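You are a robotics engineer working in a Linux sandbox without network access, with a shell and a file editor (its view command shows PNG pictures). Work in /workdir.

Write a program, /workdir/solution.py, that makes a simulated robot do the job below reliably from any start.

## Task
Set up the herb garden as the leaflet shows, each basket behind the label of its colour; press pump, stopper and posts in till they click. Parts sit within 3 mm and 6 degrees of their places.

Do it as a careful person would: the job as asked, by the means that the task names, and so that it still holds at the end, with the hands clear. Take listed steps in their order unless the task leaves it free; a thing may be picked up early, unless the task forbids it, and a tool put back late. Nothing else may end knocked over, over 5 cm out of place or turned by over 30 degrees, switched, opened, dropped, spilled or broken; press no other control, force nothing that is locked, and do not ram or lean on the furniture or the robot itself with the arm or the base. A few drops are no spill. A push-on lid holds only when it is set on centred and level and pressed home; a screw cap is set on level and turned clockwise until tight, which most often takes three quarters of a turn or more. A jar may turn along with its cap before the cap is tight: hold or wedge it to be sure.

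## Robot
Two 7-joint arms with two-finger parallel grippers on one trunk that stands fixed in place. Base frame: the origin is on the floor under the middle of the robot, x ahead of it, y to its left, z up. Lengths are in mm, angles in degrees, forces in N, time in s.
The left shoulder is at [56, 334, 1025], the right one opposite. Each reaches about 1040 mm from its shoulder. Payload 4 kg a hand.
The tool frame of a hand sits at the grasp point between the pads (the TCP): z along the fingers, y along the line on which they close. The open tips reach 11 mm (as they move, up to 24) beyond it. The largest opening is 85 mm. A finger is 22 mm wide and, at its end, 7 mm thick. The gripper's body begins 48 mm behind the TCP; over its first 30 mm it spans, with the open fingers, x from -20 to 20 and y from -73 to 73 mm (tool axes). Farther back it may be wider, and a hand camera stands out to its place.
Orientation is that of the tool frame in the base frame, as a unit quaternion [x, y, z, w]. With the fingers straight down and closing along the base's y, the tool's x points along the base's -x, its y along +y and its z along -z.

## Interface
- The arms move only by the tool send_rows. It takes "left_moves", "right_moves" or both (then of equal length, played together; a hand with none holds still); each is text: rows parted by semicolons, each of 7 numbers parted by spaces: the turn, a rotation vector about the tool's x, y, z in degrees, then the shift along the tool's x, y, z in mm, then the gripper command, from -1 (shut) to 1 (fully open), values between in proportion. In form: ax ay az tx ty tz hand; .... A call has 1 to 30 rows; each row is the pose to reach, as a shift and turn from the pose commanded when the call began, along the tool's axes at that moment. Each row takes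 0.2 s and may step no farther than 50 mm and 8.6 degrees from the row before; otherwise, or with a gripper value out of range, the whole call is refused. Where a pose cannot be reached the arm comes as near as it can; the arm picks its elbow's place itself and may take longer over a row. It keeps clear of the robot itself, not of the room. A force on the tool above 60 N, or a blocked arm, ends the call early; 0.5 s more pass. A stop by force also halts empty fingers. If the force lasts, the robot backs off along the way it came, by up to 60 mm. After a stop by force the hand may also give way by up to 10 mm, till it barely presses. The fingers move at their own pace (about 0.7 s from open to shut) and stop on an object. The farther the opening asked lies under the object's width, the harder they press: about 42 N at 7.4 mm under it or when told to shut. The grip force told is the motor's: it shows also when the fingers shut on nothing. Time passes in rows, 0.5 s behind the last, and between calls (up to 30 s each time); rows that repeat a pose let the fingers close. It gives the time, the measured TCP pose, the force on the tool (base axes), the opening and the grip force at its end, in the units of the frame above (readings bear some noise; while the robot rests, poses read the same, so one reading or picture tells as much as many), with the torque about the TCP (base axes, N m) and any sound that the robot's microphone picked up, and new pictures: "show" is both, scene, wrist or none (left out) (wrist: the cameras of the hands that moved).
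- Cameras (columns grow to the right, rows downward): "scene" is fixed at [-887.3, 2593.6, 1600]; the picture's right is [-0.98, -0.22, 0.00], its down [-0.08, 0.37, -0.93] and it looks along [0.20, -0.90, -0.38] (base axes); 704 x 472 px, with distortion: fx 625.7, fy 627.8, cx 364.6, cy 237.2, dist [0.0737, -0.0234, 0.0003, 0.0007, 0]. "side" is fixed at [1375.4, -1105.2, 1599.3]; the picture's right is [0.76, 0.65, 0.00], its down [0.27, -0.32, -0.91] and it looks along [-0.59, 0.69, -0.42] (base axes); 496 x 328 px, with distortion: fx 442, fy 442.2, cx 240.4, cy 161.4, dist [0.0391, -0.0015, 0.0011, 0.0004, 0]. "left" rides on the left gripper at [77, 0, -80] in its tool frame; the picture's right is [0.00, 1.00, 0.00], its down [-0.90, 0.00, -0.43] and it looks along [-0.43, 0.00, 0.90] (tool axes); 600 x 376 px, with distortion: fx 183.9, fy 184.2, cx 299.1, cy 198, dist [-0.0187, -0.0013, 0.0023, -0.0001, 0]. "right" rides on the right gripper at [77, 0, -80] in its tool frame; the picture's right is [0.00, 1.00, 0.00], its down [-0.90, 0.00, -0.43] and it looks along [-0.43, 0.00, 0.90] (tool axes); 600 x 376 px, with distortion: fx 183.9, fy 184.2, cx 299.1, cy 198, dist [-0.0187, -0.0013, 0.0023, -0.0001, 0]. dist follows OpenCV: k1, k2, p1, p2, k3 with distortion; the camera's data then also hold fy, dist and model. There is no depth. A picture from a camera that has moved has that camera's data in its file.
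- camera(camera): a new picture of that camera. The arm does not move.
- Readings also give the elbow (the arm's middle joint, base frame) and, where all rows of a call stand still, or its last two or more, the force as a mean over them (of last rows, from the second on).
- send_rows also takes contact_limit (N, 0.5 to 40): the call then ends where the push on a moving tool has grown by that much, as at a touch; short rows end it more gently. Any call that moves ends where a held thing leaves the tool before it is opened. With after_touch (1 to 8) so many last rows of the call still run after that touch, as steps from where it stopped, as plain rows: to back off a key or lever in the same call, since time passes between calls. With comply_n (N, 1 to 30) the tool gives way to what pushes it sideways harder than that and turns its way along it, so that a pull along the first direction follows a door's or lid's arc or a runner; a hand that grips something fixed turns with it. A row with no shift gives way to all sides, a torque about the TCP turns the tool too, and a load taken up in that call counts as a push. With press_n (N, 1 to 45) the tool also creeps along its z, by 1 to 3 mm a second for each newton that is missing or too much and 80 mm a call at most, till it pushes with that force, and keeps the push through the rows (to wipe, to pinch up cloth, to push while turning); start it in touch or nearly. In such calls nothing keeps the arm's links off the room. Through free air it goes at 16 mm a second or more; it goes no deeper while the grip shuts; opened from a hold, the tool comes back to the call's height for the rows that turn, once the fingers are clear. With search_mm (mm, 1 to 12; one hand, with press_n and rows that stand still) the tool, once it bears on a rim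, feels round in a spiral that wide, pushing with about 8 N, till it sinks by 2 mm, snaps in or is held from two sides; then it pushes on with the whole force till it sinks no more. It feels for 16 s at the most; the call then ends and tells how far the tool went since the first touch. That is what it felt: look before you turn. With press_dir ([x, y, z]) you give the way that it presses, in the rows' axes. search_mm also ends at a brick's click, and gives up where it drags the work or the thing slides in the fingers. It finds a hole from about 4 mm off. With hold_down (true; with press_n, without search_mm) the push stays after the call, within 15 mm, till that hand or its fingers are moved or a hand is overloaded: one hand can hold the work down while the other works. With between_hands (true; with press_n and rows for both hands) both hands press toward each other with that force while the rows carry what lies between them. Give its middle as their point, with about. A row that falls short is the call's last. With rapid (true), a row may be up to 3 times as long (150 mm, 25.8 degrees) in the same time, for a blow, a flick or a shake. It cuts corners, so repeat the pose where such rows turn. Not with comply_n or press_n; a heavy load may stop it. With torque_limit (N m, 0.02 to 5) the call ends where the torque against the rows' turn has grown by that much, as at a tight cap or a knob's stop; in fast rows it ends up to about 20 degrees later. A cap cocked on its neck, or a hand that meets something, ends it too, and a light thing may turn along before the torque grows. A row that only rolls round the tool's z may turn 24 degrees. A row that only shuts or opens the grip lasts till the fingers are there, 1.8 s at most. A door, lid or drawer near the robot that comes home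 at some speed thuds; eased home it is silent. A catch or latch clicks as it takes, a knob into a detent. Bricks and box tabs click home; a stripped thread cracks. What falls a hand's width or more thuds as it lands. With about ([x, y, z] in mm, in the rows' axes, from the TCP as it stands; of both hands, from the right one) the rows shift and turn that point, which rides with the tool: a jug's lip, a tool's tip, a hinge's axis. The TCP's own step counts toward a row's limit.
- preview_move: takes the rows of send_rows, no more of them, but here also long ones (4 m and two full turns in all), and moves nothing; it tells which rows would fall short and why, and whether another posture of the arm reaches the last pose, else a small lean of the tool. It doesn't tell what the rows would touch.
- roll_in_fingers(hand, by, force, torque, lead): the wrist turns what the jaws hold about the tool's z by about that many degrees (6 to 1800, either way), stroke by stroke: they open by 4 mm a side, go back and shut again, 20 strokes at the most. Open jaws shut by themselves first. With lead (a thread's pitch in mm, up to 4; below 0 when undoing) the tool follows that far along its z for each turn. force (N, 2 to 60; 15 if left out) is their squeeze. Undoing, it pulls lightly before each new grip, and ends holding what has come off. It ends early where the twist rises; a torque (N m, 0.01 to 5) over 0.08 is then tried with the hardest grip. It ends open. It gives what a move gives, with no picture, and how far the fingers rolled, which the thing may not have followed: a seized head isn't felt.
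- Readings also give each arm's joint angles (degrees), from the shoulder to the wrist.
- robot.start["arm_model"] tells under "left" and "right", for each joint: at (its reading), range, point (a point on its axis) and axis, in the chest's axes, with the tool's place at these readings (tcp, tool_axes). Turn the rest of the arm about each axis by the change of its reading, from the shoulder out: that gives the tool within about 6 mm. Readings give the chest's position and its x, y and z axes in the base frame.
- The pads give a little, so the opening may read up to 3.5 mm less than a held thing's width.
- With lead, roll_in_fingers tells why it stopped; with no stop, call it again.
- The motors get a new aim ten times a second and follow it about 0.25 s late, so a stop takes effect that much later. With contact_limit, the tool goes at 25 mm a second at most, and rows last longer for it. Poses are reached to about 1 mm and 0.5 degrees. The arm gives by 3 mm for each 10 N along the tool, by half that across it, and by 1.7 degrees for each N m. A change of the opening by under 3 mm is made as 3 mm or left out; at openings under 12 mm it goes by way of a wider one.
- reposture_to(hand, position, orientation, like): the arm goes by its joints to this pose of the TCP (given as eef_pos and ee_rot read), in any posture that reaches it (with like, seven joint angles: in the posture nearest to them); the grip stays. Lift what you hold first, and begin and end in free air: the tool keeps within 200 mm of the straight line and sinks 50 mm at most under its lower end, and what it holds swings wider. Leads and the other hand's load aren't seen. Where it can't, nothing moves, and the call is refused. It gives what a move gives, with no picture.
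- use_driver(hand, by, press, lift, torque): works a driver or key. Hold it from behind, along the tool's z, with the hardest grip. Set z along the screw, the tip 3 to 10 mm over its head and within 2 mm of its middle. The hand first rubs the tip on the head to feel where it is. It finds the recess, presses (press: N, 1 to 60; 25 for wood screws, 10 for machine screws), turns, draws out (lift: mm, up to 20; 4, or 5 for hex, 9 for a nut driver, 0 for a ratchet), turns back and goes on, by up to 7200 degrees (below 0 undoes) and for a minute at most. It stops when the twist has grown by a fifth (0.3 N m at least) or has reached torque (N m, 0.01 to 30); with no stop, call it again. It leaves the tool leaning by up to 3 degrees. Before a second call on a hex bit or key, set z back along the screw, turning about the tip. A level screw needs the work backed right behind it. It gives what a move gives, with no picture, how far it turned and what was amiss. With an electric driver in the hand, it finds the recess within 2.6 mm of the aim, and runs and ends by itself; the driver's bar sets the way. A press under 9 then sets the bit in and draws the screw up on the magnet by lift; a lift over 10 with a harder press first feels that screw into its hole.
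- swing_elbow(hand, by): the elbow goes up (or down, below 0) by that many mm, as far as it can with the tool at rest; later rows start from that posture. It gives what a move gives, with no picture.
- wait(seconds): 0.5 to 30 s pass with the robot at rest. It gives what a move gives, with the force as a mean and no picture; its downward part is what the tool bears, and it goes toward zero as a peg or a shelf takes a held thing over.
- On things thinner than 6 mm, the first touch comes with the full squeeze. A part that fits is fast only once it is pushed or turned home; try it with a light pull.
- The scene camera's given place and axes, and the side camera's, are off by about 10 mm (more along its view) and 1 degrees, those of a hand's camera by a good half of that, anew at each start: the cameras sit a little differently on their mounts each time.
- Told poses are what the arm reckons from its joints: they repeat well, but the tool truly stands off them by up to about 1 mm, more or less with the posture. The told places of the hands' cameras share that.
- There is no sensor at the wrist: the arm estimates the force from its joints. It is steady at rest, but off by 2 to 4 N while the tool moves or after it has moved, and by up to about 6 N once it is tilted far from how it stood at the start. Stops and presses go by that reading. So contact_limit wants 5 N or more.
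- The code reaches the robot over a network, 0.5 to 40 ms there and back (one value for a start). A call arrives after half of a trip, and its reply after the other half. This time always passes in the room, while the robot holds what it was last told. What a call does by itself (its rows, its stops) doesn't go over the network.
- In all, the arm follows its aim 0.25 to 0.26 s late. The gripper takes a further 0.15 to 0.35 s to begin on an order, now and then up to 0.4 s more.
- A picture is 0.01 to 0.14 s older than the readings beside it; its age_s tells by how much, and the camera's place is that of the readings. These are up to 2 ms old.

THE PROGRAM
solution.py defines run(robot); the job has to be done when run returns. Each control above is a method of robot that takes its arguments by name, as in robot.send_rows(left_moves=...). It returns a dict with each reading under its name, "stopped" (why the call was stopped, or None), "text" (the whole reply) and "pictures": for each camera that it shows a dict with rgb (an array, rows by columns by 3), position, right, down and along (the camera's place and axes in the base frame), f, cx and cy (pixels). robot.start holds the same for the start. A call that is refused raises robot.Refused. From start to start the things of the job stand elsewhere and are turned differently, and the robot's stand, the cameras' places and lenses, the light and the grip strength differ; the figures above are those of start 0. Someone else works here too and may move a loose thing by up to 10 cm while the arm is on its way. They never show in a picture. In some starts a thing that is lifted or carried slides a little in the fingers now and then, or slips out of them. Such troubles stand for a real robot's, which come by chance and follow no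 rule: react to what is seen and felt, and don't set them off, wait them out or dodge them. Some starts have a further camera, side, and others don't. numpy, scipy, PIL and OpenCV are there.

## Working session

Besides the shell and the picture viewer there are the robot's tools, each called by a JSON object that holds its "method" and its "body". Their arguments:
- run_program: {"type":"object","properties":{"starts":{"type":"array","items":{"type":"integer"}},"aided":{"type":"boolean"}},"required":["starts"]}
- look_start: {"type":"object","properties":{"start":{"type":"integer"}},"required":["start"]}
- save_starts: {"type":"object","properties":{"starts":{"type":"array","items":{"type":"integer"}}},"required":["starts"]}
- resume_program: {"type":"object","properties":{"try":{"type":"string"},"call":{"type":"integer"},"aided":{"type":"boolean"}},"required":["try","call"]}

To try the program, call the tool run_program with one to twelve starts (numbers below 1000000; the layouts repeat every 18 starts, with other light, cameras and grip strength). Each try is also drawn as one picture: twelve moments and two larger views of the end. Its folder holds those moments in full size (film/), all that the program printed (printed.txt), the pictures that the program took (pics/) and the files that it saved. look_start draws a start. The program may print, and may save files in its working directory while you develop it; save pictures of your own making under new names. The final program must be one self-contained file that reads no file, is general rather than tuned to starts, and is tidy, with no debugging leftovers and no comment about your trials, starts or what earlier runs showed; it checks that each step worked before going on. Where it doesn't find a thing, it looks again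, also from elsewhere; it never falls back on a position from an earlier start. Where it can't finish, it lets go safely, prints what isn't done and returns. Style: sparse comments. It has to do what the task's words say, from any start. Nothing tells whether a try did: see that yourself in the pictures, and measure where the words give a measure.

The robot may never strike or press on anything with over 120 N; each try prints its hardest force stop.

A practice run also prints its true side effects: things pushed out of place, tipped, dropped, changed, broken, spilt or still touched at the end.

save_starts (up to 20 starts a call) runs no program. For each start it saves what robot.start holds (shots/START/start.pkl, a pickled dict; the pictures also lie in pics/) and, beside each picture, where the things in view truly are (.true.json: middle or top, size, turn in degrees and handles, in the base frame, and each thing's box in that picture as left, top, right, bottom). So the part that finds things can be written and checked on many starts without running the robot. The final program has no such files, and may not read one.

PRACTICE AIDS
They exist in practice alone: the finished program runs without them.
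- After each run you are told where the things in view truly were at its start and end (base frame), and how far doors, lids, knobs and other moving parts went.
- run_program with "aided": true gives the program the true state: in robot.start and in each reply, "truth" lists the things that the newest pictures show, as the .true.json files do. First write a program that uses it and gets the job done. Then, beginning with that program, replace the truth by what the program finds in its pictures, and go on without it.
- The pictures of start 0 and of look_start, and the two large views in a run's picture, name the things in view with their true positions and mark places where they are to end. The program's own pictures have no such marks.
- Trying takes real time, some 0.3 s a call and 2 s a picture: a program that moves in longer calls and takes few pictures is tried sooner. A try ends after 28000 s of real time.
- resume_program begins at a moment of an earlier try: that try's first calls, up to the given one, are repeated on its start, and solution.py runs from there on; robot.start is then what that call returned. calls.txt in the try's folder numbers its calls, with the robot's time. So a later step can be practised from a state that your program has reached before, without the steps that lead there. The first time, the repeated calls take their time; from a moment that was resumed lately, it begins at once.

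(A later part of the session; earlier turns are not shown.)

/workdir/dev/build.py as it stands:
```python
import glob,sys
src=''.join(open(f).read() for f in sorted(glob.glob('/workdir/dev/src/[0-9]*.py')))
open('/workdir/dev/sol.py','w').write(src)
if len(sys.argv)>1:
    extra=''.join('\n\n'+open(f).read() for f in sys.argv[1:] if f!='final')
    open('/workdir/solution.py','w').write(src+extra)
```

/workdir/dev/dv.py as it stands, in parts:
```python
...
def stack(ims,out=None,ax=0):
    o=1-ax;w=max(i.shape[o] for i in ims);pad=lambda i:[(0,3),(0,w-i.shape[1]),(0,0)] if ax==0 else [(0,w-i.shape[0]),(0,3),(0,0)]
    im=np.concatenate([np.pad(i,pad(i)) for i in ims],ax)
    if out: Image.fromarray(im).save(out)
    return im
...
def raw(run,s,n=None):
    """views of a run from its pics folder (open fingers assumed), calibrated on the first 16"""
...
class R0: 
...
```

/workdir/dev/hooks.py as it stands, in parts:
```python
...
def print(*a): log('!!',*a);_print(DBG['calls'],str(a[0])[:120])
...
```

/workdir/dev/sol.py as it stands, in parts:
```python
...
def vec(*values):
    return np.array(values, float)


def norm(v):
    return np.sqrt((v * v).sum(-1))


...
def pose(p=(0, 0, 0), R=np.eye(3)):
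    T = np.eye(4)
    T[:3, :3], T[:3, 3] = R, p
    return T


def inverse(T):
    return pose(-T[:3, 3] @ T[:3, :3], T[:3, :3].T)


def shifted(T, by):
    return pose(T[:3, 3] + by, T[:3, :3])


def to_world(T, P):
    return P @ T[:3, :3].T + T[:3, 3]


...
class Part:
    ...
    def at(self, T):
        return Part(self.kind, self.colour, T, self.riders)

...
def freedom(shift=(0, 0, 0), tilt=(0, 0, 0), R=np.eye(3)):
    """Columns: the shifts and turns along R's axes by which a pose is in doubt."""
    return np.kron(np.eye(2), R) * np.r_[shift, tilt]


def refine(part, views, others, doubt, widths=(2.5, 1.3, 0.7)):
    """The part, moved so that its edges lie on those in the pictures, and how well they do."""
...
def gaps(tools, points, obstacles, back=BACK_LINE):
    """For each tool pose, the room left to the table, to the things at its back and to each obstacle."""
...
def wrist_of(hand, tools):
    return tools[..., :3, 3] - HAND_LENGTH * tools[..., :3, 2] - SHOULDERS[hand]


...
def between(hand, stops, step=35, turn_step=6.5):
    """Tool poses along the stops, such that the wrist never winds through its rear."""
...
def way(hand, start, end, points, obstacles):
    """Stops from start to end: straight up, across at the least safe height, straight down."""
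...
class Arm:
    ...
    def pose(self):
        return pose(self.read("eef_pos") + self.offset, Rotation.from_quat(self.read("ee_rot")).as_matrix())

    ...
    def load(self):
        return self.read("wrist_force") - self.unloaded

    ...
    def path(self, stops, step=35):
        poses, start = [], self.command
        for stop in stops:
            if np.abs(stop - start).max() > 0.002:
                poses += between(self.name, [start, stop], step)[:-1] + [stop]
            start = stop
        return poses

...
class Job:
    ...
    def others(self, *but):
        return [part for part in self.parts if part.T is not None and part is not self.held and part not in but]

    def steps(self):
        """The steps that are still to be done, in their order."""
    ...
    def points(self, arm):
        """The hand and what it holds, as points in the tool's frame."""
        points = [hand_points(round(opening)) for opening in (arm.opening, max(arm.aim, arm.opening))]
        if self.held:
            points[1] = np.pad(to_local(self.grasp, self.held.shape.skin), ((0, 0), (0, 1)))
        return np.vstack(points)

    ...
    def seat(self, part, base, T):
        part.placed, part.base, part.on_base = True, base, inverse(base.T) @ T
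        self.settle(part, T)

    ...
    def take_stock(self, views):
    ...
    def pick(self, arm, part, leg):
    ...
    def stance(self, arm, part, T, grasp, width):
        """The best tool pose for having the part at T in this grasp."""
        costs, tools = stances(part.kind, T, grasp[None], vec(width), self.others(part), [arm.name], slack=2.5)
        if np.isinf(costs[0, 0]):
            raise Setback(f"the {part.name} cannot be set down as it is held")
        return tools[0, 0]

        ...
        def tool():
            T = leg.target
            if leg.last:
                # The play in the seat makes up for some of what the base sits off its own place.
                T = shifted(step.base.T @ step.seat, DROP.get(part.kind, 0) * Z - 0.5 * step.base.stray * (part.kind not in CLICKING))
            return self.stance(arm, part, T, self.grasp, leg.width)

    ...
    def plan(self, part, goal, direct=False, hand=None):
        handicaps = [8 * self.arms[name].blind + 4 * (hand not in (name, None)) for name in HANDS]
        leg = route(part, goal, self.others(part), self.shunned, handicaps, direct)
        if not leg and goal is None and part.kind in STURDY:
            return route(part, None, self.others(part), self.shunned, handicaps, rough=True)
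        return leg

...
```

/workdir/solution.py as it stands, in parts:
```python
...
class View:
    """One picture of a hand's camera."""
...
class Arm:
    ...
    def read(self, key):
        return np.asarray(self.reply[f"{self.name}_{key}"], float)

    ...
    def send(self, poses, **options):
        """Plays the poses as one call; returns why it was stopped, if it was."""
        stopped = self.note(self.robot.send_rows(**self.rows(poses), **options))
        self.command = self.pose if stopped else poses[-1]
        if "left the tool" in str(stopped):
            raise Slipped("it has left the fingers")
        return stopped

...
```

View /workdir/tmp/a.png

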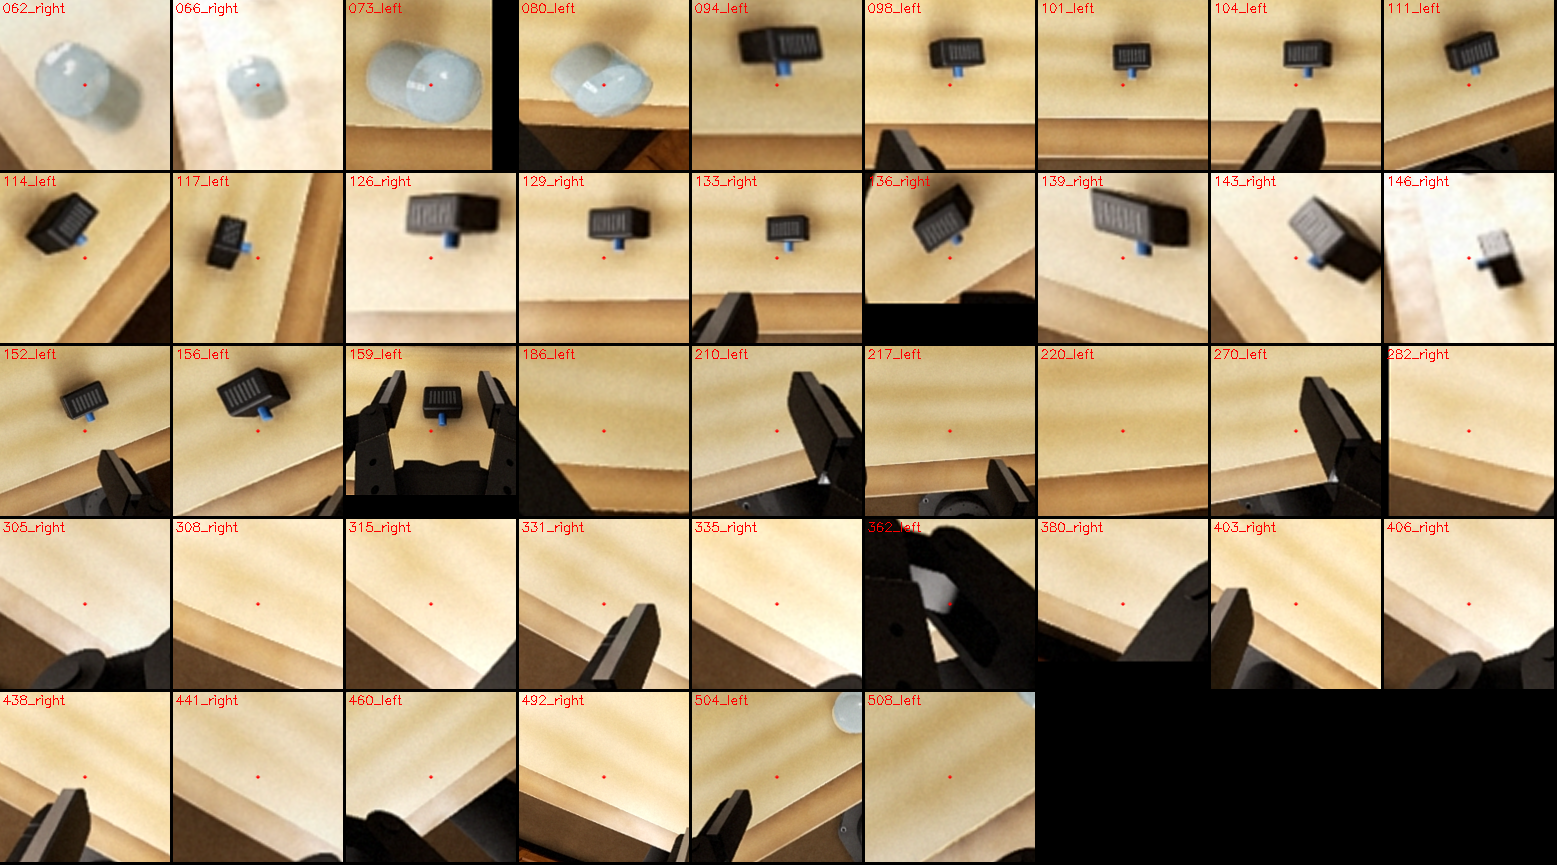

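```bash
cd /workdir; sed -n 66,92p runs/050_start301/calls.txt | tr '\n' ';'; echo; python - <<'E'
import json
for n in ('073_left','076_left','080_left'):
    print(n,[round(v) for v in json.load(open(f'/workdir/runs/050_start301/pics/{n}.json'))['position']])
E
cd dev; cat > t_301b.py <<'E'
from dv import *
V=raw(50,301,19)
j=Job(R0);j.surveys=1;j.take_stock(V[:16]);p=next(p for p in j.parts if p.kind=='pump')
leg=j.plan(p,j.tank.T@j.steps()[0].seat)
print(leg.hand,leg.cost,leg.width,leg.last,'pick',leg.pick[:3,3],leg.pick[:3,2],'target',leg.target[:3,3],leg.target[:3,2])
G=inverse(p.T)@leg.pick
class A: name=leg.hand
T=j.stance(A,p,leg.target,G,leg.width);j.held,j.grasp=p,G;A.opening=leg.width;A.aim=leg.width-10
st=way(leg.hand,leg.pick,shifted(T,25*Z),j.points(A),j.others())
dome=min((q for q in j.parts if q.kind=='dome'),key=lambda q:norm(q.centre-vec(567,120,747)))
for t in between(leg.hand,st,30): print(t[:3,3],t[:3,2],'pump',to_world(t@inverse(G),p.shape.centre),'gap to dome %.0f'%gaps(t[None],j.points(A),[dome])[-1,0])
E
timeout 200 python -u t_301b.py
```

```text
66 116.3 s send_rows;67 116.3 s camera;68 117.7 s send_rows;69 119.6 s send_rows;70 120.9 s send_rows;71 121.9 s wait;72 122.0 s preview_move;73 125.5 s send_rows;74 126.6 s send_rows;75 127.6 s wait;76 129.7 s send_rows;77 129.7 s preview_move;78 133.0 s send_rows;79 133.0 s camera;80 133.1 s preview_move;81 135.2 s send_rows;82 135.2 s camera;83 135.2 s preview_move;84 137.4 s send_rows;85 137.4 s camera;86 137.4 s preview_move;87 139.3 s send_rows;88 139.3 s camera;89 139.4 s preview_move;90 142.1 s send_rows;91 142.1 s camera;92 142.1 s preview_move;
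073_left [636, 418, 924]
076_left [636, 217, 924]
080_left [713, 375, 884]
left 29.832414011881845 40.0 True pick [620.45 366.67 755.72] [ 0.76  0.06 -0.64] target [778.04 134.96 734.21] [0. 0. 1.]
[620.45 366.67 779.72] [ 0.76  0.06 -0.64] pump [635.45 367.93 768.34] gap to dome 25
[620.45 366.67 803.72] [ 0.76  0.06 -0.64] pump [635.45 367.93 792.34] gap to dome 25
[620.45 366.67 827.72] [ 0.76  0.06 -0.64] pump [635.45 367.93 816.34] gap to dome 25
[620.45 366.67 851.72] [ 0.76  0.06 -0.64] pump [635.45 367.93 840.34] gap to dome 25
[620.45 366.67 875.72] [ 0.76  0.06 -0.64] pump [635.45 367.93 864.34] gap to dome 25
[625.16 359.21 875.72] [ 0.76  0.06 -0.65] pump [640.1  360.33 864.25] gap to dome 25
[629.87 351.75 875.72] [ 0.76  0.06 -0.65] pump [644.75 352.74 864.16] gap to dome 25
[634.58 344.29 875.72] [ 0.75  0.06 -0.66] pump [649.38 345.14 864.05] gap to dome 25
[639.28 336.83 875.72] [ 0.75  0.06 -0.66] pump [654.01 337.55 863.94] gap to dome 25
[643.99 329.37 875.72] [ 0.75  0.05 -0.66] pump [658.63 329.96 863.83] gap to dome 25
[648.7  321.91 875.72] [ 0.74  0.05 -0.67] pump [663.24 322.38 863.71] gap to dome 25
[653.41 314.45 875.72] [ 0.74  0.05 -0.67] pump [667.85 314.8  863.58] gap to dome 25
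[658.11 306.99 875.72] [ 0.73  0.05 -0.68] pump [672.45 307.23 863.45] gap to dome 25
[662.68 299.75 875.72] [ 0.73  0.05 -0.68] pump [676.9  299.88 863.32] gap to dome 25
[667.25 292.51 875.72] [ 0.73  0.04 -0.68] pump [681.36 292.55 863.18] gap to dome 25
[671.82 285.27 875.72] [ 0.72  0.04 -0.69] pump [685.8  285.22 863.05] gap to dome 25
[676.39 278.03 875.72] [ 0.72  0.04 -0.69] pump [690.24 277.9  862.91] gap to dome 25
[680.96 270.79 875.72] [ 0.72  0.04 -0.7 ] pump [694.68 270.59 862.77] gap to dome 25
[685.53 263.54 875.72] [ 0.71  0.04 -0.7 ] pump [699.12 263.28 862.63] gap to dome 25
[690.1  256.3  875.72] [ 0.71  0.03 -0.7 ] pump [703.55 255.99 862.49] gap to dome 25
[694.67 249.06 875.72] [ 0.7   0.03 -0.71] pump [707.98 248.71 862.35] gap to dome 25
[699.24 241.82 875.72] [ 0.7   0.03 -0.71] pump [712.4  241.43 862.21] gap to dome 25
[703.81 234.58 875.72] [ 0.7   0.03 -0.72] pump [716.83 234.17 862.07] gap to dome 25
[708.38 227.34 875.72] [ 0.69  0.03 -0.72] pump [721.26 226.91 861.94] gap to dome 25
[712.94 220.1  875.72] [ 0.69  0.02 -0.72] pump [725.69 219.66 861.81] gap to dome 25
[717.51 212.86 875.72] [ 0.69  0.02 -0.73] pump [730.12 212.43 861.68] gap to dome 25
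[722.08 205.62 875.72] [ 0.68  0.02 -0.73] pump [734.55 205.2  861.56] gap to dome 25
[726.65 198.37 875.72] [ 0.68  0.02 -0.73] pump [738.98 197.98 861.44] gap to dome 25
[731.22 191.13 875.72] [ 0.67  0.02 -0.74] pump [743.42 190.76 861.33] gap to dome 25
[735.65 184.11 875.72] [ 0.67  0.01 -0.74] pump [747.73 183.77 861.22] gap to dome 25
[740.08 177.09 875.72] [ 0.67  0.01 -0.75] pump [752.04 176.79 861.13] gap to dome 25
[744.51 170.07 875.72] [ 0.66  0.01 -0.75] pump [756.36 169.81 861.03] gap to dome 25
[748.94 163.05 875.72] [ 0.66  0.01 -0.75] pump [760.68 162.83 860.95] gap to dome 25
[753.38 156.03 875.72] [ 0.65  0.01 -0.76] pump [765.01 155.86 860.87] gap to dome 25
[757.81 149.   875.72] [ 0.65  0.   -0.76] pump [769.35 148.89 860.79] gap to dome 25
[762.24 141.98 875.72] [ 0.65  0.   -0.76] pump [773.69 141.93 860.72] gap to dome 25
[766.67 134.96 875.72] [ 0.64 -0.   -0.77] pump [778.04 134.96 860.66] gap to dome 25
[766.67 134.96 847.9 ] [ 0.64 -0.   -0.77] pump [778.04 134.96 832.84] gap to dome 25
[766.67 134.96 820.08] [ 0.64 -0.   -0.77] pump [778.04 134.96 805.03] gap to dome 25
[766.67 134.96 792.26] [ 0.64 -0.   -0.77] pump [778.04 134.96 777.21] gap to dome 25
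```

```bash
cd /workdir; cmp solution.py dev/final_v2.py && echo same
```

```text
same
```

{"method": "run_program", "body": {"starts": [306,307,308,309,310,311], "aided": false}}

```text
start 306: the program ran to its end; ended at 793 s after 592 calls; force stops 0; side effects: none; picture: runs/051_start306/film.png
truly, at the start (base frame, mm): grow deck middle [740.0, 415.0, 746.0], turned -90.0 degrees; basil basket middle [775.0, -112.0, 756.0], turned 5.0 degrees; peat plug middle [675.0, -82.0, 755.0], turned -13.0 degrees; clear dome middle [531.0, 56.0, 747.0], turned -124.0 degrees; thyme basket middle [765.0, -197.0, 756.0], turned -90.0 degrees; peat plug middle [850.0, -84.0, 743.0], turned -42.0 degrees; clear dome middle [640.0, -253.0, 747.0], turned -7.0 degrees; dill basket middle [765.0, -53.0, 756.0], turned -90.0 degrees; peat plug middle [685.0, -190.0, 755.0], turned -90.0 degrees; clear dome middle [639.0, -321.0, 735.0], turned 75.0 degrees; light bar middle [537.0, 251.0, 740.0], turned -81.0 degrees; water pump middle [639.0, 253.0, 745.0], turned 113.0 degrees; filler stopper middle [656.0, 460.0, 743.0], turned 152.0 degrees; lamp post middle [760.0, -263.0, 801.0], turned -90.0 degrees; lamp post middle [685.0, -263.0, 801.0], turned -90.0 degrees; garden board middle [670.0, 135.0, 735.0], turned -90.0 degrees
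truly, at the end (base frame, mm): grow deck middle [754.0, 135.0, 804.0], turned -90.0 degrees; basil basket middle [740.0, 198.0, 789.0], turned 19.0 degrees; peat plug middle [740.0, 198.0, 792.0], turned 2.0 degrees; clear dome middle [741.0, 198.0, 819.0], turned -139.0 degrees; thyme basket middle [740.0, 136.0, 789.0], turned -29.0 degrees; peat plug middle [740.0, 69.0, 793.0], turned -37.0 degrees; clear dome middle [740.0, 135.0, 819.0], turned 8.0 degrees; dill basket middle [739.0, 70.0, 789.0], turned -90.0 degrees; peat plug middle [740.0, 135.0, 792.0], turned -60.0 degrees; clear dome middle [738.0, 70.0, 819.0], turned 60.0 degrees; light bar middle [754.0, 134.0, 908.0], turned -90.0 degrees; water pump middle [777.0, 135.0, 756.0], turned 90.0 degrees; filler stopper middle [783.0, 71.0, 807.0], turned 122.0 degrees; lamp post middle [754.0, 16.0, 848.0], turned -60.0 degrees; lamp post middle [754.0, 254.0, 848.0], turned -45.0 degrees
The herb garden is set up.

start 307: the program ran to its end; ended at 1130 s after 852 calls; force stops 0; side effects: none; picture: runs/051_start307/film.png
truly, at the start (base frame, mm): grow deck middle [755.0, 499.0, 746.0], turned -27.0 degrees; basil basket middle [765.0, -125.0, 756.0], turned -90.0 degrees; peat plug middle [649.0, -57.0, 755.0], turned -113.0 degrees; clear dome middle [584.0, 194.0, 747.0], turned -61.0 degrees; thyme basket middle [765.0, -197.0, 756.0], turned -90.0 degrees; peat plug middle [834.0, -128.0, 743.0], turned -126.0 degrees; clear dome middle [694.0, -317.0, 741.0], turned -11.0 degrees; dill basket middle [743.0, -59.0, 756.0], turned 63.0 degrees; peat plug middle [761.0, -330.0, 743.0], turned 2.0 degrees; clear dome middle [624.0, -235.0, 747.0], turned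 103.0 degrees; light bar middle [570.0, 405.0, 740.0], turned -90.0 degrees; water pump middle [665.0, 278.0, 745.0], turned 94.0 degrees; filler stopper middle [621.0, 354.0, 743.0], turned 86.0 degrees; lamp post middle [760.0, -263.0, 801.0], turned -90.0 degrees; lamp post middle [685.0, -263.0, 801.0], turned -90.0 degrees; garden board middle [670.0, 135.0, 735.0], turned -90.0 degrees
truly, at the end (base frame, mm): grow deck middle [755.0, 134.0, 804.0], turned -90.0 degrees; basil basket middle [741.0, 198.0, 789.0], turned -86.0 degrees; peat plug middle [742.0, 198.0, 793.0], turned -99.0 degrees; clear dome middle [742.0, 198.0, 819.0], turned -91.0 degrees; thyme basket middle [742.0, 134.0, 789.0], turned -30.0 degrees; peat plug middle [741.0, 135.0, 792.0], turned -97.0 degrees; clear dome middle [741.0, 71.0, 819.0], turned 80.0 degrees; dill basket middle [741.0, 71.0, 789.0], turned 61.0 degrees; peat plug middle [741.0, 71.0, 792.0], turned 2.0 degrees; clear dome middle [742.0, 135.0, 819.0], turned 103.0 degrees; light bar middle [754.0, 134.0, 908.0], turned 90.0 degrees; water pump middle [777.0, 135.0, 756.0], turned 89.0 degrees; filler stopper middle [784.0, 70.0, 807.0], turned 72.0 degrees; lamp post middle [754.0, 16.0, 848.0], turned -60.0 degrees; lamp post middle [755.0, 254.0, 848.0], turned -45.0 degrees
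basket: the yellow basket is not where it was
bar: it has left the fingers
The herb garden is set up.

start 308: the program ran to its end; ended at 756 s after 573 calls; force stops 0; side effects: none; picture: runs/051_start308/film.png
truly, at the start (base frame, mm): grow deck middle [740.0, 365.0, 746.0], turned -90.0 degrees; basil basket middle [757.0, -166.0, 756.0], turned -170.0 degrees; peat plug middle [863.0, 113.0, 743.0], turned 2.0 degrees; clear dome middle [582.0, 7.0, 747.0], turned 169.0 degrees; thyme basket middle [765.0, -247.0, 756.0], turned -90.0 degrees; peat plug middle [685.0, -175.0, 755.0], turned -90.0 degrees; clear dome middle [775.0, -384.0, 735.0], turned -16.0 degrees; dill basket middle [765.0, -103.0, 756.0], turned -90.0 degrees; peat plug middle [645.0, -365.0, 743.0], turned 162.0 degrees; clear dome middle [578.0, -293.0, 747.0], turned 134.0 degrees; light bar middle [567.0, 240.0, 740.0], turned -92.0 degrees; water pump middle [643.0, 441.0, 745.0], turned -147.0 degrees; filler stopper middle [640.0, 365.0, 743.0], turned -90.0 degrees; lamp post middle [760.0, -313.0, 801.0], turned -90.0 degrees; lamp post middle [685.0, -313.0, 801.0], turned -90.0 degrees; garden board middle [670.0, 85.0, 735.0], turned -90.0 degrees
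truly, at the end (base frame, mm): grow deck middle [754.0, 85.0, 804.0], turned -90.0 degrees; basil basket middle [740.0, 149.0, 789.0], turned -154.0 degrees; peat plug middle [740.0, 21.0, 792.0], turned -12.0 degrees; clear dome middle [740.0, 148.0, 819.0], turned 169.0 degrees; thyme basket middle [739.0, 85.0, 789.0], turned -30.0 degrees; peat plug middle [739.0, 149.0, 792.0], turned -61.0 degrees; clear dome middle [740.0, 21.0, 819.0], turned -14.0 degrees; dill basket middle [739.0, 20.0, 789.0], turned -74.0 degrees; peat plug middle [739.0, 85.0, 792.0], turned 176.0 degrees; clear dome middle [739.0, 85.0, 819.0], turned 135.0 degrees; light bar middle [754.0, 84.0, 908.0], turned -90.0 degrees; water pump middle [777.0, 85.0, 756.0], turned 90.0 degrees; filler stopper middle [783.0, 22.0, 807.0], turned -105.0 degrees; lamp post middle [754.0, 204.0, 848.0], turned -45.0 degrees; lamp post middle [754.0, -34.0, 848.0], turned -60.0 degrees
The herb garden is set up.

start 309: the program ran to its end; ended at 938 s after 725 calls; force stops 0; side effects: none; picture: runs/051_start309/film.png
truly, at the start (base frame, mm): grow deck middle [740.0, 315.0, 746.0], turned -90.0 degrees; basil basket middle [765.0, -225.0, 756.0], turned -90.0 degrees; peat plug middle [698.0, -132.0, 755.0], turned 96.0 degrees; clear dome middle [531.0, -14.0, 747.0], turned -55.0 degrees; thyme basket middle [765.0, -297.0, 756.0], turned -90.0 degrees; peat plug middle [845.0, -140.0, 743.0], turned -29.0 degrees; clear dome middle [595.0, -245.0, 747.0], turned -90.0 degrees; dill basket middle [783.0, -152.0, 756.0], turned -160.0 degrees; peat plug middle [682.0, -405.0, 743.0], turned -9.0 degrees; clear dome middle [598.0, -385.0, 747.0], turned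 -43.0 degrees; light bar middle [521.0, 254.0, 737.0], turned 94.0 degrees; water pump middle [631.0, 377.0, 745.0], turned -80.0 degrees; filler stopper middle [648.0, 281.0, 743.0], turned 117.0 degrees; lamp post middle [760.0, -363.0, 801.0], turned -90.0 degrees; lamp post middle [685.0, -363.0, 801.0], turned -90.0 degrees
truly, at the end (base frame, mm): grow deck middle [762.0, 34.0, 804.0], turned -91.0 degrees; basil basket middle [750.0, 97.0, 789.0], turned -79.0 degrees; peat plug middle [750.0, 34.0, 792.0], turned 70.0 degrees; clear dome middle [751.0, 97.0, 819.0], turned -58.0 degrees; thyme basket middle [749.0, 34.0, 789.0], turned -28.0 degrees; peat plug middle [751.0, 97.0, 792.0], turned 2.0 degrees; clear dome middle [750.0, 35.0, 819.0], turned -88.0 degrees; dill basket middle [748.0, -31.0, 789.0], turned -168.0 degrees; peat plug middle [748.0, -32.0, 792.0], turned -50.0 degrees; clear dome middle [749.0, -33.0, 819.0], turned 12.0 degrees; light bar middle [762.0, 34.0, 908.0], turned 89.0 degrees; water pump middle [786.0, 33.0, 756.0], turned 89.0 degrees; filler stopper middle [790.0, -31.0, 807.0], turned 116.0 degrees; lamp post middle [765.0, 152.0, 848.0], turned -62.0 degrees; lamp post middle [761.0, -86.0, 848.0], turned -67.0 degrees
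bar: the bar does not go in
The herb garden is set up.

start 310: the program ran to its end; ended at 859 s after 604 calls; force stops 0; side effects: none; picture: runs/051_start310/film.png
truly, at the start (base frame, mm): grow deck middle [746.0, 436.0, 746.0], turned -102.0 degrees; basil basket middle [765.0, -125.0, 756.0], turned -90.0 degrees; peat plug middle [820.0, -138.0, 743.0], turned 43.0 degrees; clear dome middle [626.0, -97.0, 747.0], turned -89.0 degrees; thyme basket middle [765.0, -197.0, 756.0], turned -90.0 degrees; peat plug middle [691.0, -34.0, 755.0], turned -66.0 degrees; clear dome middle [575.0, -274.0, 747.0], turned -25.0 degrees; dill basket middle [765.0, -53.0, 756.0], turned -90.0 degrees; peat plug middle [654.0, -224.0, 755.0], turned 86.0 degrees; clear dome middle [734.0, -321.0, 735.0], turned 112.0 degrees; light bar middle [539.0, 355.0, 740.0], turned -89.0 degrees; water pump middle [659.0, 256.0, 745.0], turned 3.0 degrees; filler stopper middle [610.0, 370.0, 743.0], turned -119.0 degrees; lamp post middle [760.0, -263.0, 801.0], turned -90.0 degrees; lamp post middle [685.0, -263.0, 801.0], turned -90.0 degrees; garden board middle [670.0, 135.0, 735.0], turned -90.0 degrees
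truly, at the end (base frame, mm): grow deck middle [754.0, 134.0, 804.0], turned -90.0 degrees; basil basket middle [740.0, 199.0, 789.0], turned -75.0 degrees; peat plug middle [742.0, 70.0, 792.0], turned 70.0 degrees; clear dome middle [740.0, 199.0, 819.0], turned -90.0 degrees; thyme basket middle [739.0, 134.0, 789.0], turned -30.0 degrees; peat plug middle [739.0, 200.0, 792.0], turned -33.0 degrees; clear dome middle [740.0, 134.0, 819.0], turned -23.0 degrees; dill basket middle [740.0, 70.0, 789.0], turned -90.0 degrees; peat plug middle [740.0, 133.0, 792.0], turned 112.0 degrees; clear dome middle [740.0, 70.0, 819.0], turned 97.0 degrees; light bar middle [754.0, 135.0, 908.0], turned 90.0 degrees; water pump middle [777.0, 135.0, 756.0], turned 90.0 degrees; filler stopper middle [783.0, 70.0, 807.0], turned -134.0 degrees; lamp post middle [754.0, 16.0, 848.0], turned -60.0 degrees; lamp post middle [754.0, 254.0, 848.0], turned -45.0 degrees
The herb garden is set up.

start 311: the program ran to its end; ended at 905 s after 686 calls; force stops 0; side effects: none; picture: runs/051_start311/film.png
truly, at the start (base frame, mm): grow deck middle [695.0, 361.0, 746.0], turned -72.0 degrees; basil basket middle [765.0, -275.0, 756.0], turned -90.0 degrees; peat plug middle [853.0, -167.0, 743.0], turned 1.0 degrees; clear dome middle [600.0, 61.0, 747.0], turned -2.0 degrees; thyme basket middle [765.0, -347.0, 756.0], turned -90.0 degrees; peat plug middle [685.0, -213.0, 756.0], turned -118.0 degrees; clear dome middle [617.0, -279.0, 747.0], turned 162.0 degrees; dill basket middle [765.0, -203.0, 756.0], turned -90.0 degrees; peat plug middle [613.0, -348.0, 755.0], turned 169.0 degrees; clear dome middle [620.0, -410.0, 747.0], turned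 88.0 degrees; light bar middle [570.0, 255.0, 740.0], turned -90.0 degrees; water pump middle [531.0, 83.0, 745.0], turned -140.0 degrees; filler stopper middle [657.0, 64.0, 743.0], turned 164.0 degrees; lamp post middle [760.0, -413.0, 801.0], turned -90.0 degrees; lamp post middle [685.0, -413.0, 801.0], turned -90.0 degrees; garden board middle [670.0, -15.0, 735.0], turned -90.0 degrees
truly, at the end (base frame, mm): grow deck middle [754.0, -15.0, 804.0], turned -90.0 degrees; basil basket middle [739.0, 50.0, 789.0], turned -74.0 degrees; peat plug middle [740.0, -79.0, 792.0], turned 29.0 degrees; clear dome middle [739.0, 49.0, 819.0], turned -14.0 degrees; thyme basket middle [740.0, -14.0, 789.0], turned -44.0 degrees; peat plug middle [740.0, -13.0, 792.0], turned -106.0 degrees; clear dome middle [739.0, -15.0, 819.0], turned -152.0 degrees; dill basket middle [740.0, -79.0, 789.0], turned -106.0 degrees; peat plug middle [740.0, 50.0, 792.0], turned -159.0 degrees; clear dome middle [740.0, -79.0, 819.0], turned 104.0 degrees; light bar middle [754.0, -14.0, 908.0], turned -90.0 degrees; water pump middle [777.0, -15.0, 756.0], turned 90.0 degrees; filler stopper middle [783.0, -79.0, 807.0], turned 165.0 degrees; lamp post middle [754.0, -134.0, 848.0], turned -75.0 degrees; lamp post middle [754.0, 104.0, 848.0], turned -52.0 degrees
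dome: the dome is not where it was
dome: the fingers missed the dome
The herb garden is set up.
```

```bash
cd /workdir
python - <<'E'
import numpy as np
# deck, baskets(g,p,y), plugs, domes, bar, pump, stopper, posts(+y,-y), from the reported end states
D={302:[(754,84),(741,149),(741,85),(739,21),(741,148),(740,85),(739,22),(741,149),(740,85),(740,21),(754,85),None,(783,20),(754,204),(754,-34)],
300:[(753,-64),(740,-1),(740,-65),(740,-129),(740,0),(740,-65),(740,-129),(740,-1),(740,-65),(740,-128),(754,-64),(777,-65),(783,-128),(754,54),(754,-184)],
303:[(753,-65),(738,-2),(739,-65),(740,-129),(738,-2),(739,-65),(740,-129),(738,-2),(738,-66),(739,-129),(753,-65),(777,-65),(783,-129),(754,54),(754,-184)],
304:[(754,84),(740,148),(741,84),(740,21),(740,148),(741,85),(741,22),(740,148),(741,84),(740,21),(754,84),(777,85),(784,21),(754,204),(754,-34)],
305:[(754,35),(739,98),(740,35),(740,-29),(739,98),(740,36),(740,-29),(740,98),(740,35),(741,-29),(754,34),(777,35),(784,-28),(754,154),(754,-84)],
306:[(754,135),(740,198),(740,136),(739,70),(740,198),(740,135),(740,69),(741,198),(740,135),(738,70),(754,134),(777,135),(783,71),(754,254),(754,16)],
307:[(755,134),(741,198),(742,134),(741,71),(742,198),(741,135),(741,71),(742,198),(742,135),(741,71),(754,134),(777,135),(784,70),(755,254),(754,16)],
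308:[(754,85),(740,149),(739,85),(739,20),(739,149),(739,85),(740,21),(740,148),(739,85),(740,21),(754,84),(777,85),(783,22),(754,204),(754,-34)],
309:[(762,34),(750,97),(749,34),(748,-31),(751,97),(750,34),(748,-32),(751,97),(750,35),(749,-33),(762,34),(786,33),(790,-31),(765,152),(761,-86)],
310:[(754,134),(740,199),(739,134),(740,70),(739,200),(740,133),(742,70),(740,199),(740,134),(740,70),(754,135),(777,135),(783,70),(754,254),(754,16)],
311:[(754,-15),(739,50),(740,-14),(740,-79),(740,50),(740,-13),(740,-79),(739,49),(739,-15),(740,-79),(754,-14),(777,-15),(783,-79),(754,104),(754,-134)]}
B=[(-14,64),(-14,0),(-14,-64)];L=[(0,0)]+B*3+[(0,0),(23,0),(29,-64),(0,119),(0,-119)]
for s,P in sorted(D.items()):
    a,b=np.array(P[-2],float),np.array(P[-1],float);y=(a-b)/np.linalg.norm(a-b);R=np.array([[y[1],y[0]],[-y[0],y[1]]])
    print(s,'worst %.1f mm'%max(np.linalg.norm((a+b)/2+R@l-p) for l,p in zip(L,P) if p))
E
cd dev; cat > t_309.py <<'E'
from dv import *
V=raw(51,309);ims=[]
T=pose((754,35,732));tank=Part('tank',None,T)
print(len(V))
for i,v in enumerate(V):
    if i>=len(V)-60: print(i,os.path.basename(v.file),v.tool[:3,3].round(),v.tool[:3,2])
E
python t_309.py | head -36
```

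```text
300 worst 1.4 mm
302 worst 1.4 mm
303 worst 2.2 mm
304 worst 1.4 mm
305 worst 1.4 mm
306 worst 2.2 mm
307 worst 1.8 mm
308 worst 1.4 mm
309 worst 2.5 mm
310 worst 2.2 mm
311 worst 2.0 mm
141
81 457_right.png [736. -32. 861.] [ 0.24  0.24 -0.94]
82 466_right.png [655. -72. 897.] [ 0.31  0.14 -0.94]
83 469_right.png [ 774. -177.  897.] [ 0.31  0.14 -0.94]
84 473_right.png [ 665. -362.  880.] [ 0.34 -0.01 -0.94]
85 476_right.png [ 716. -512.  881.] [ 0.34 -0.02 -0.94]
86 479_right.png [ 752. -363.  892.] [ 0.64 -0.   -0.77]
87 487_right.png [747. 150. 924.] [ 0.56  0.32 -0.76]
88 517_right.png [ 597. -337.  881.] [ 0.34 -0.02 -0.94]
89 520_right.png [ 641. -512.  880.] [ 0.34 -0.02 -0.94]
90 523_right.png [ 681. -363.  894.] [ 0.34 -0.   -0.94]
91 531_right.png [747. -85. 927.] [ 0.33  0.09 -0.94]
92 543_right.png [664. -72. 893.] [ 0.3   0.16 -0.94]
93 546_right.png [638. 145. 843.] [ 0.3   0.16 -0.94]
94 549_right.png [468. 175. 815.] [ 0.21  0.27 -0.94]
95 552_right.png [418. 348. 814.] [ 0.22  0.27 -0.94]
96 555_right.png [514. 243. 798.] [ 0.15  0.76 -0.63]
97 563_right.png [754.  26. 957.] [ 0.    0.77 -0.64]
98 582_right.png [753.  26. 956.] [-0.03  0.76 -0.65]
99 602_right.png [754.  25. 955.] [-0.02  0.76 -0.65]
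100 622_right.png [620. 251. 781.] [ 0.37  0.67 -0.65]
101 637_left.png [527. 484. 966.] [ 0.53 -0.   -0.85]
102 640_left.png [527. 305. 967.] [ 0.53  0.   -0.85]
103 643_left.png [527. 125. 967.] [ 0.53  0.   -0.85]
104 646_left.png [547. -25. 966.] [ 0.53  0.   -0.85]
105 649_left.png [707.  52. 967.] [ 0.43  0.25 -0.87]
106 653_left.png [605. 258. 989.] [ 0.09 -0.03 -1.  ]
107 656_left.png [728. 393. 969.] [ 0.27 -0.33 -0.9 ]
108 659_left.png [631. 453. 944.] [ 0.24 -0.66 -0.71]
109 664_right.png [ 527. -486.  965.] [ 0.53 -0.   -0.85]
110 667_right.png [ 528. -305.  966.] [ 0.53  0.   -0.85]
111 670_right.png [ 527. -125.  965.] [ 0.53  0.   -0.85]
112 673_right.png [547.  25. 966.] [ 0.53  0.   -0.85]
113 676_right.png [707. -51. 967.] [ 0.43 -0.25 -0.87]
114 679_right.png [ 604. -258.  989.] [ 0.09  0.03 -1.  ]
115 682_right.png [ 727. -393.  970.] [ 0.27  0.32 -0.91]
```

View /workdir/runs/051_start309/film.png

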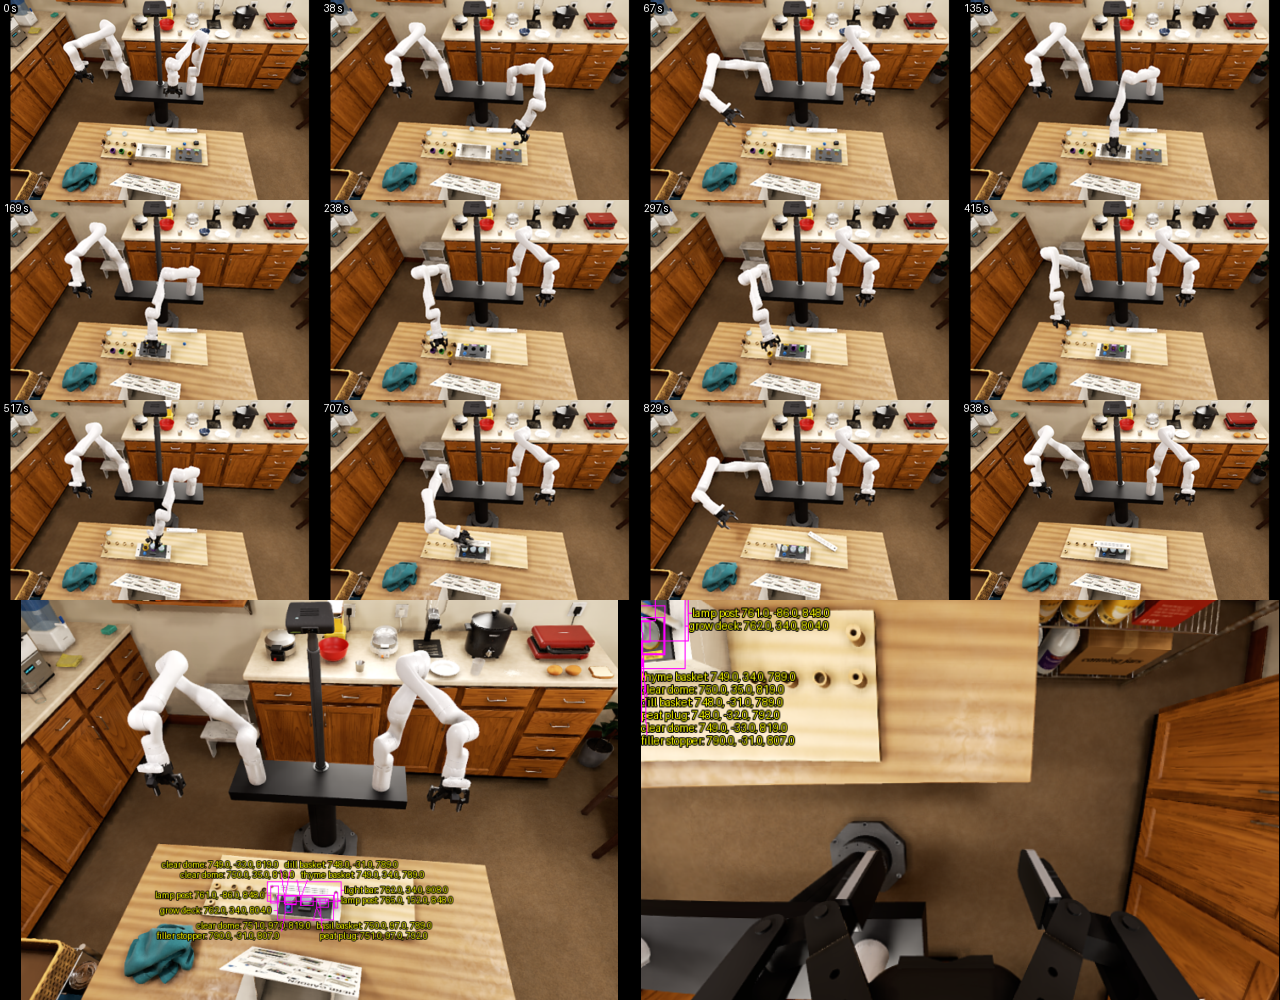

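```bash
cd /workdir/dev; cat > t_309.py <<'E'
from dv import *
V=raw(51,309,101)
j=Job(R0);j.surveys=1;j.take_stock(V[:16])
bar=next(p for p in j.parts if p.kind=='bar');print('tank',j.tank.T[:3,3],'bar',bar.centre,bar.T[:3,2])
for p in j.parts:
    if p not in (j.tank,j.board,bar): p.T=None
for s in j.steps()[:-1]:
    p=next(p for p in j.parts if (p.kind,p.colour)==s[:2] and p.T is None);j.seat(p,s.base,s.base.T@s.seat)
for i in (92,93,94,95,96,97,98,99,100):
    f=max((refine(j.tank.at(shifted(j.tank.T,d*X)),[V[i]],j.others(j.tank,bar),freedom((3,3,0.5),Z),(2,1,0.7)) for d in (0,9)),key=lambda f:f.score)
    print(os.path.basename(V[i].file),f.T[:3,3],'%.2f/%d'%(f.score,f.count))
bar.T=refine(bar,V[94:96],j.others(bar),freedom((4,4,3),(6,6,6)),(5,2.5,1.3,0.7)).T
pick=shifted(V[96].tool,-45*Z);G=inverse(bar.T)@pick;end=V[97].tool
print('grasp',G[:3,3],'bar at hover',(end@inverse(G))[:3,3],(end@inverse(G))[:3,2])
class A: name='right';opening=44;aim=34
j.held,j.grasp=bar,G
st=way('right',pick,end,j.points(A),j.others())
posts=[p for p in j.parts if p.kind=='post']
for a in st: print('stop',a[:3,3],a[:3,2],'d %.0f'%norm(wrist_of('right',a)))
for t in between('right',st[1:],15):
    B=t@inverse(G);print(t[:3,3],'ends',to_world(B,vec((0,119,0),(0,-119,0))).round().tolist(),gaps(t[None],j.points(A),posts+[j.tank])[2:,0],'d %.0f'%norm(wrist_of('right',t)))
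stack([stack([V[i].rgb for i in r],None,1) for r in ((96,97),(98,99))],'/workdir/tmp/a.png')
E
python t_309.py; awk '$1>=505 && $1<=545' ../runs/051_start309/calls.txt | tr '\n' ';' | sed 's/ s / /g'; grep -n camera ../runs/051_start309/calls.txt | sed -n 95,99p
```

```text
tank [754.4   34.87 731.95] bar [521.04 253.72 736.53] [-0.3   0.    0.95]
543_right.png [753.72  34.68 732.15] 0.48/631
546_right.png [753.16  34.64 732.06] 0.57/500
549_right.png [754.35  34.69 731.94] 0.49/46
552_right.png [754.57  35.06 731.95] 0.07/1
555_right.png [755.24  33.8  732.03] 0.40/28
563_right.png [753.42  33.46 732.3 ] 0.30/364
582_right.png [751.51  32.03 732.29] 0.28/397
602_right.png [752.79  32.21 732.07] 0.28/391
622_right.png [762.78  32.44 731.99] 0.50/36
grasp [ -0.13 -10.09  24.35] bar at hover [753.97  36.53 932.57] [-0.01 -0.    1.  ]
stop [514.47 243.35 752.96] [ 0.15  0.76 -0.63] d 541
stop [514.47 243.35 972.96] [ 0.15  0.76 -0.63] d 554
stop [579.69 184.18 972.96] [ 0.11  0.77 -0.63] d 583
stop [695.65  79.   972.96] [ 0.04  0.77 -0.64] d 669
stop [753.63  26.4  972.96] [ 0.    0.77 -0.64] d 723
stop [753.63  26.4  956.9 ] [ 0.    0.77 -0.64] d 720
[525.34 233.49 972.96] ends [[525.0, 362.0, 947.0], [539.0, 125.0, 952.0]] [25. 25. 25.] d 558
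[536.21 223.63 972.96] ends [[536.0, 353.0, 947.0], [549.0, 115.0, 951.0]] [25. 25. 25.] d 562
[547.08 213.76 972.96] ends [[547.0, 343.0, 948.0], [559.0, 105.0, 951.0]] [25. 25. 25.] d 567
[557.95 203.9  972.96] ends [[558.0, 333.0, 948.0], [570.0, 95.0, 951.0]] [25. 25. 25.] d 572
[568.82 194.04 972.96] ends [[569.0, 323.0, 948.0], [580.0, 85.0, 951.0]] [25. 25. 25.] d 577
[579.69 184.18 972.96] ends [[580.0, 313.0, 948.0], [590.0, 75.0, 950.0]] [25. 25. 25.] d 583
[590.24 174.62 972.96] ends [[590.0, 304.0, 948.0], [600.0, 66.0, 950.0]] [25. 25. 25.] d 590
[600.78 165.06 972.96] ends [[601.0, 294.0, 948.0], [610.0, 56.0, 950.0]] [25. 25. 25.] d 596
[611.32 155.49 972.96] ends [[611.0, 285.0, 948.0], [620.0, 47.0, 950.0]] [25. 25. 25.] d 603
[621.86 145.93 972.96] ends [[622.0, 275.0, 948.0], [630.0, 37.0, 950.0]] [25. 25. 25.] d 610
[632.4  136.37 972.96] ends [[632.0, 265.0, 948.0], [640.0, 28.0, 949.0]] [25. 25. 25.] d 618
[642.94 126.81 972.96] ends [[643.0, 256.0, 948.0], [650.0, 18.0, 949.0]] [25. 25. 25.] d 625
[653.48 117.24 972.96] ends [[653.0, 246.0, 949.0], [660.0, 8.0, 949.0]] [25. 25. 25.] d 633
[664.03 107.68 972.96] ends [[664.0, 237.0, 949.0], [670.0, -1.0, 949.0]] [25. 25. 25.] d 642
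[674.57  98.12 972.96] ends [[674.0, 227.0, 949.0], [680.0, -11.0, 949.0]] [25. 25. 25.] d 650
[685.11  88.56 972.96] ends [[685.0, 218.0, 949.0], [690.0, -20.0, 949.0]] [25. 25. 25.] d 659
[695.65  79.   972.96] ends [[695.0, 208.0, 949.0], [700.0, -30.0, 949.0]] [25. 25. 25.] d 669
[705.31  70.23 972.96] ends [[705.0, 199.0, 949.0], [709.0, -39.0, 949.0]] [25. 25. 25.] d 677
[714.98  61.46 972.96] ends [[715.0, 191.0, 949.0], [718.0, -47.0, 949.0]] [25. 25. 25.] d 686
[724.64  52.7  972.96] ends [[724.0, 182.0, 949.0], [727.0, -56.0, 949.0]] [25. 25. 25.] d 695
[734.3   43.93 972.96] ends [[734.0, 173.0, 949.0], [736.0, -65.0, 948.0]] [25. 25. 25.] d 704
[743.97  35.17 972.96] ends [[744.0, 164.0, 949.0], [745.0, -74.0, 948.0]] [25. 25. 25.] d 714
[753.63  26.4  972.96] ends [[753.0, 156.0, 949.0], [754.0, -82.0, 948.0]] [25. 25. 25.] d 723
[753.63  26.4  964.93] ends [[753.0, 156.0, 941.0], [754.0, -82.0, 940.0]] [25. 25. 25.] d 722
[753.63  26.4  956.9 ] ends [[753.0, 156.0, 933.0], [754.0, -82.0, 932.0]] [22.41 19.98 25.  ] d 720
505 663.5 camera;506 663.6 preview_move;507 665.7 send_rows;508 665.7 camera;509 666.1 preview_move;510 670.0 send_rows;511 670.0 camera;512 671.6 send_rows;513 673.7 send_rows;514 675.0 send_rows;515 676.1 wait;516 676.2 preview_move;517 681.6 send_rows;518 681.6 camera;519 683.0 send_rows;520 684.5 send_rows;521 685.6 send_rows;522 687.0 send_rows;523 688.5 send_rows;524 689.6 send_rows;525 690.9 send_rows;526 692.3 send_rows;527 693.5 send_rows;528 694.8 send_rows;529 696.2 send_rows;530 697.3 send_rows;531 698.6 send_rows;532 700.1 send_rows;533 701.2 send_rows;534 702.7 send_rows;535 702.8 preview_move;536 704.1 send_rows;537 704.1 camera;538 705.5 send_rows;539 707.0 send_rows;540 708.1 send_rows;541 709.4 send_rows;542 710.9 send_rows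;543 712.0 send_rows;544 713.3 send_rows;545 714.9 send_rows;505:505 663.5 s camera
508:508 665.7 s camera
511:511 670.0 s camera
518:518 681.6 s camera
537:537 704.1 s camera
```

View /workdir/tmp/a.png

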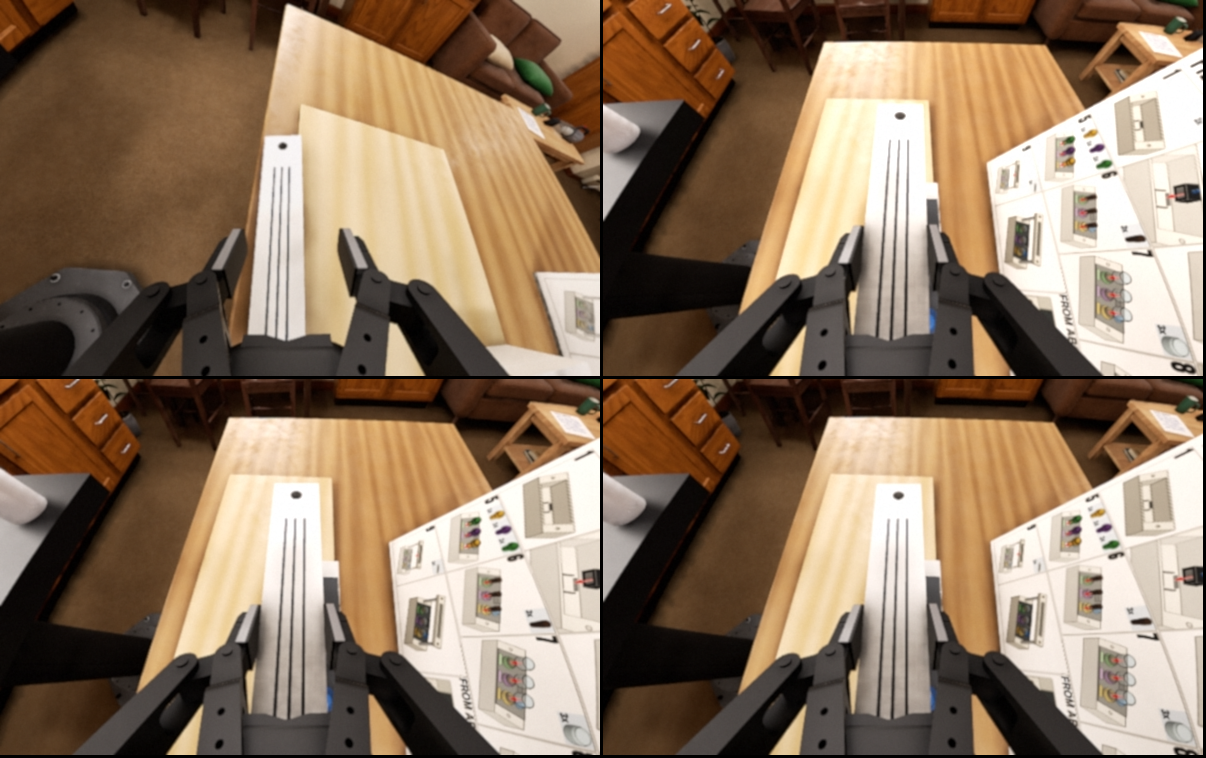

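```bash
cd /workdir/dev; cat > x_309.py <<'E'
np.set_printoptions(suppress=True, precision=1, linewidth=250)
def run(robot):
    a=Arm(robot,'right');a.aim=34.
    def show(tag):
        t=robot.camera(camera='scene')['truth']
        print(tag,a.pose[:3,3],np.round(a.read('joint angles')),a.read('elbow'),[(x['name'][:5],x['centre'],x['tilt']) for x in t if x['name'] in ('lamp post','light bar')])
    show('start')
    T=a.pose;end=pose((753.63,26.4,956.9),END)
    poses=a.path([pose((*T[:2,3],972.96),T[:3,:3]),shifted(end,16*Z),end],30)
    print(len(poses));t0=a.reply['time_s']
    a.send(poses+poses[-1:]*3);print(a.reply['time_s']-t0,a.reply['stopped'],a.reply.get('heard'));show('end')
E
python - <<'E'
import sys;sys.path.insert(0,'/workdir/dev')
from dv import *
c=json.load(open('/workdir/runs/051_start309/pics/563_right.json'));c['rgb']=np.zeros((376,600,3),np.uint8);v=View(c,'right',44)
open('/workdir/dev/x_309.py','a').write('END=np.array(%r)\n'%v.tool[:3,:3].tolist())
E
python build.py x_309.py
```

```text
(no output)
```

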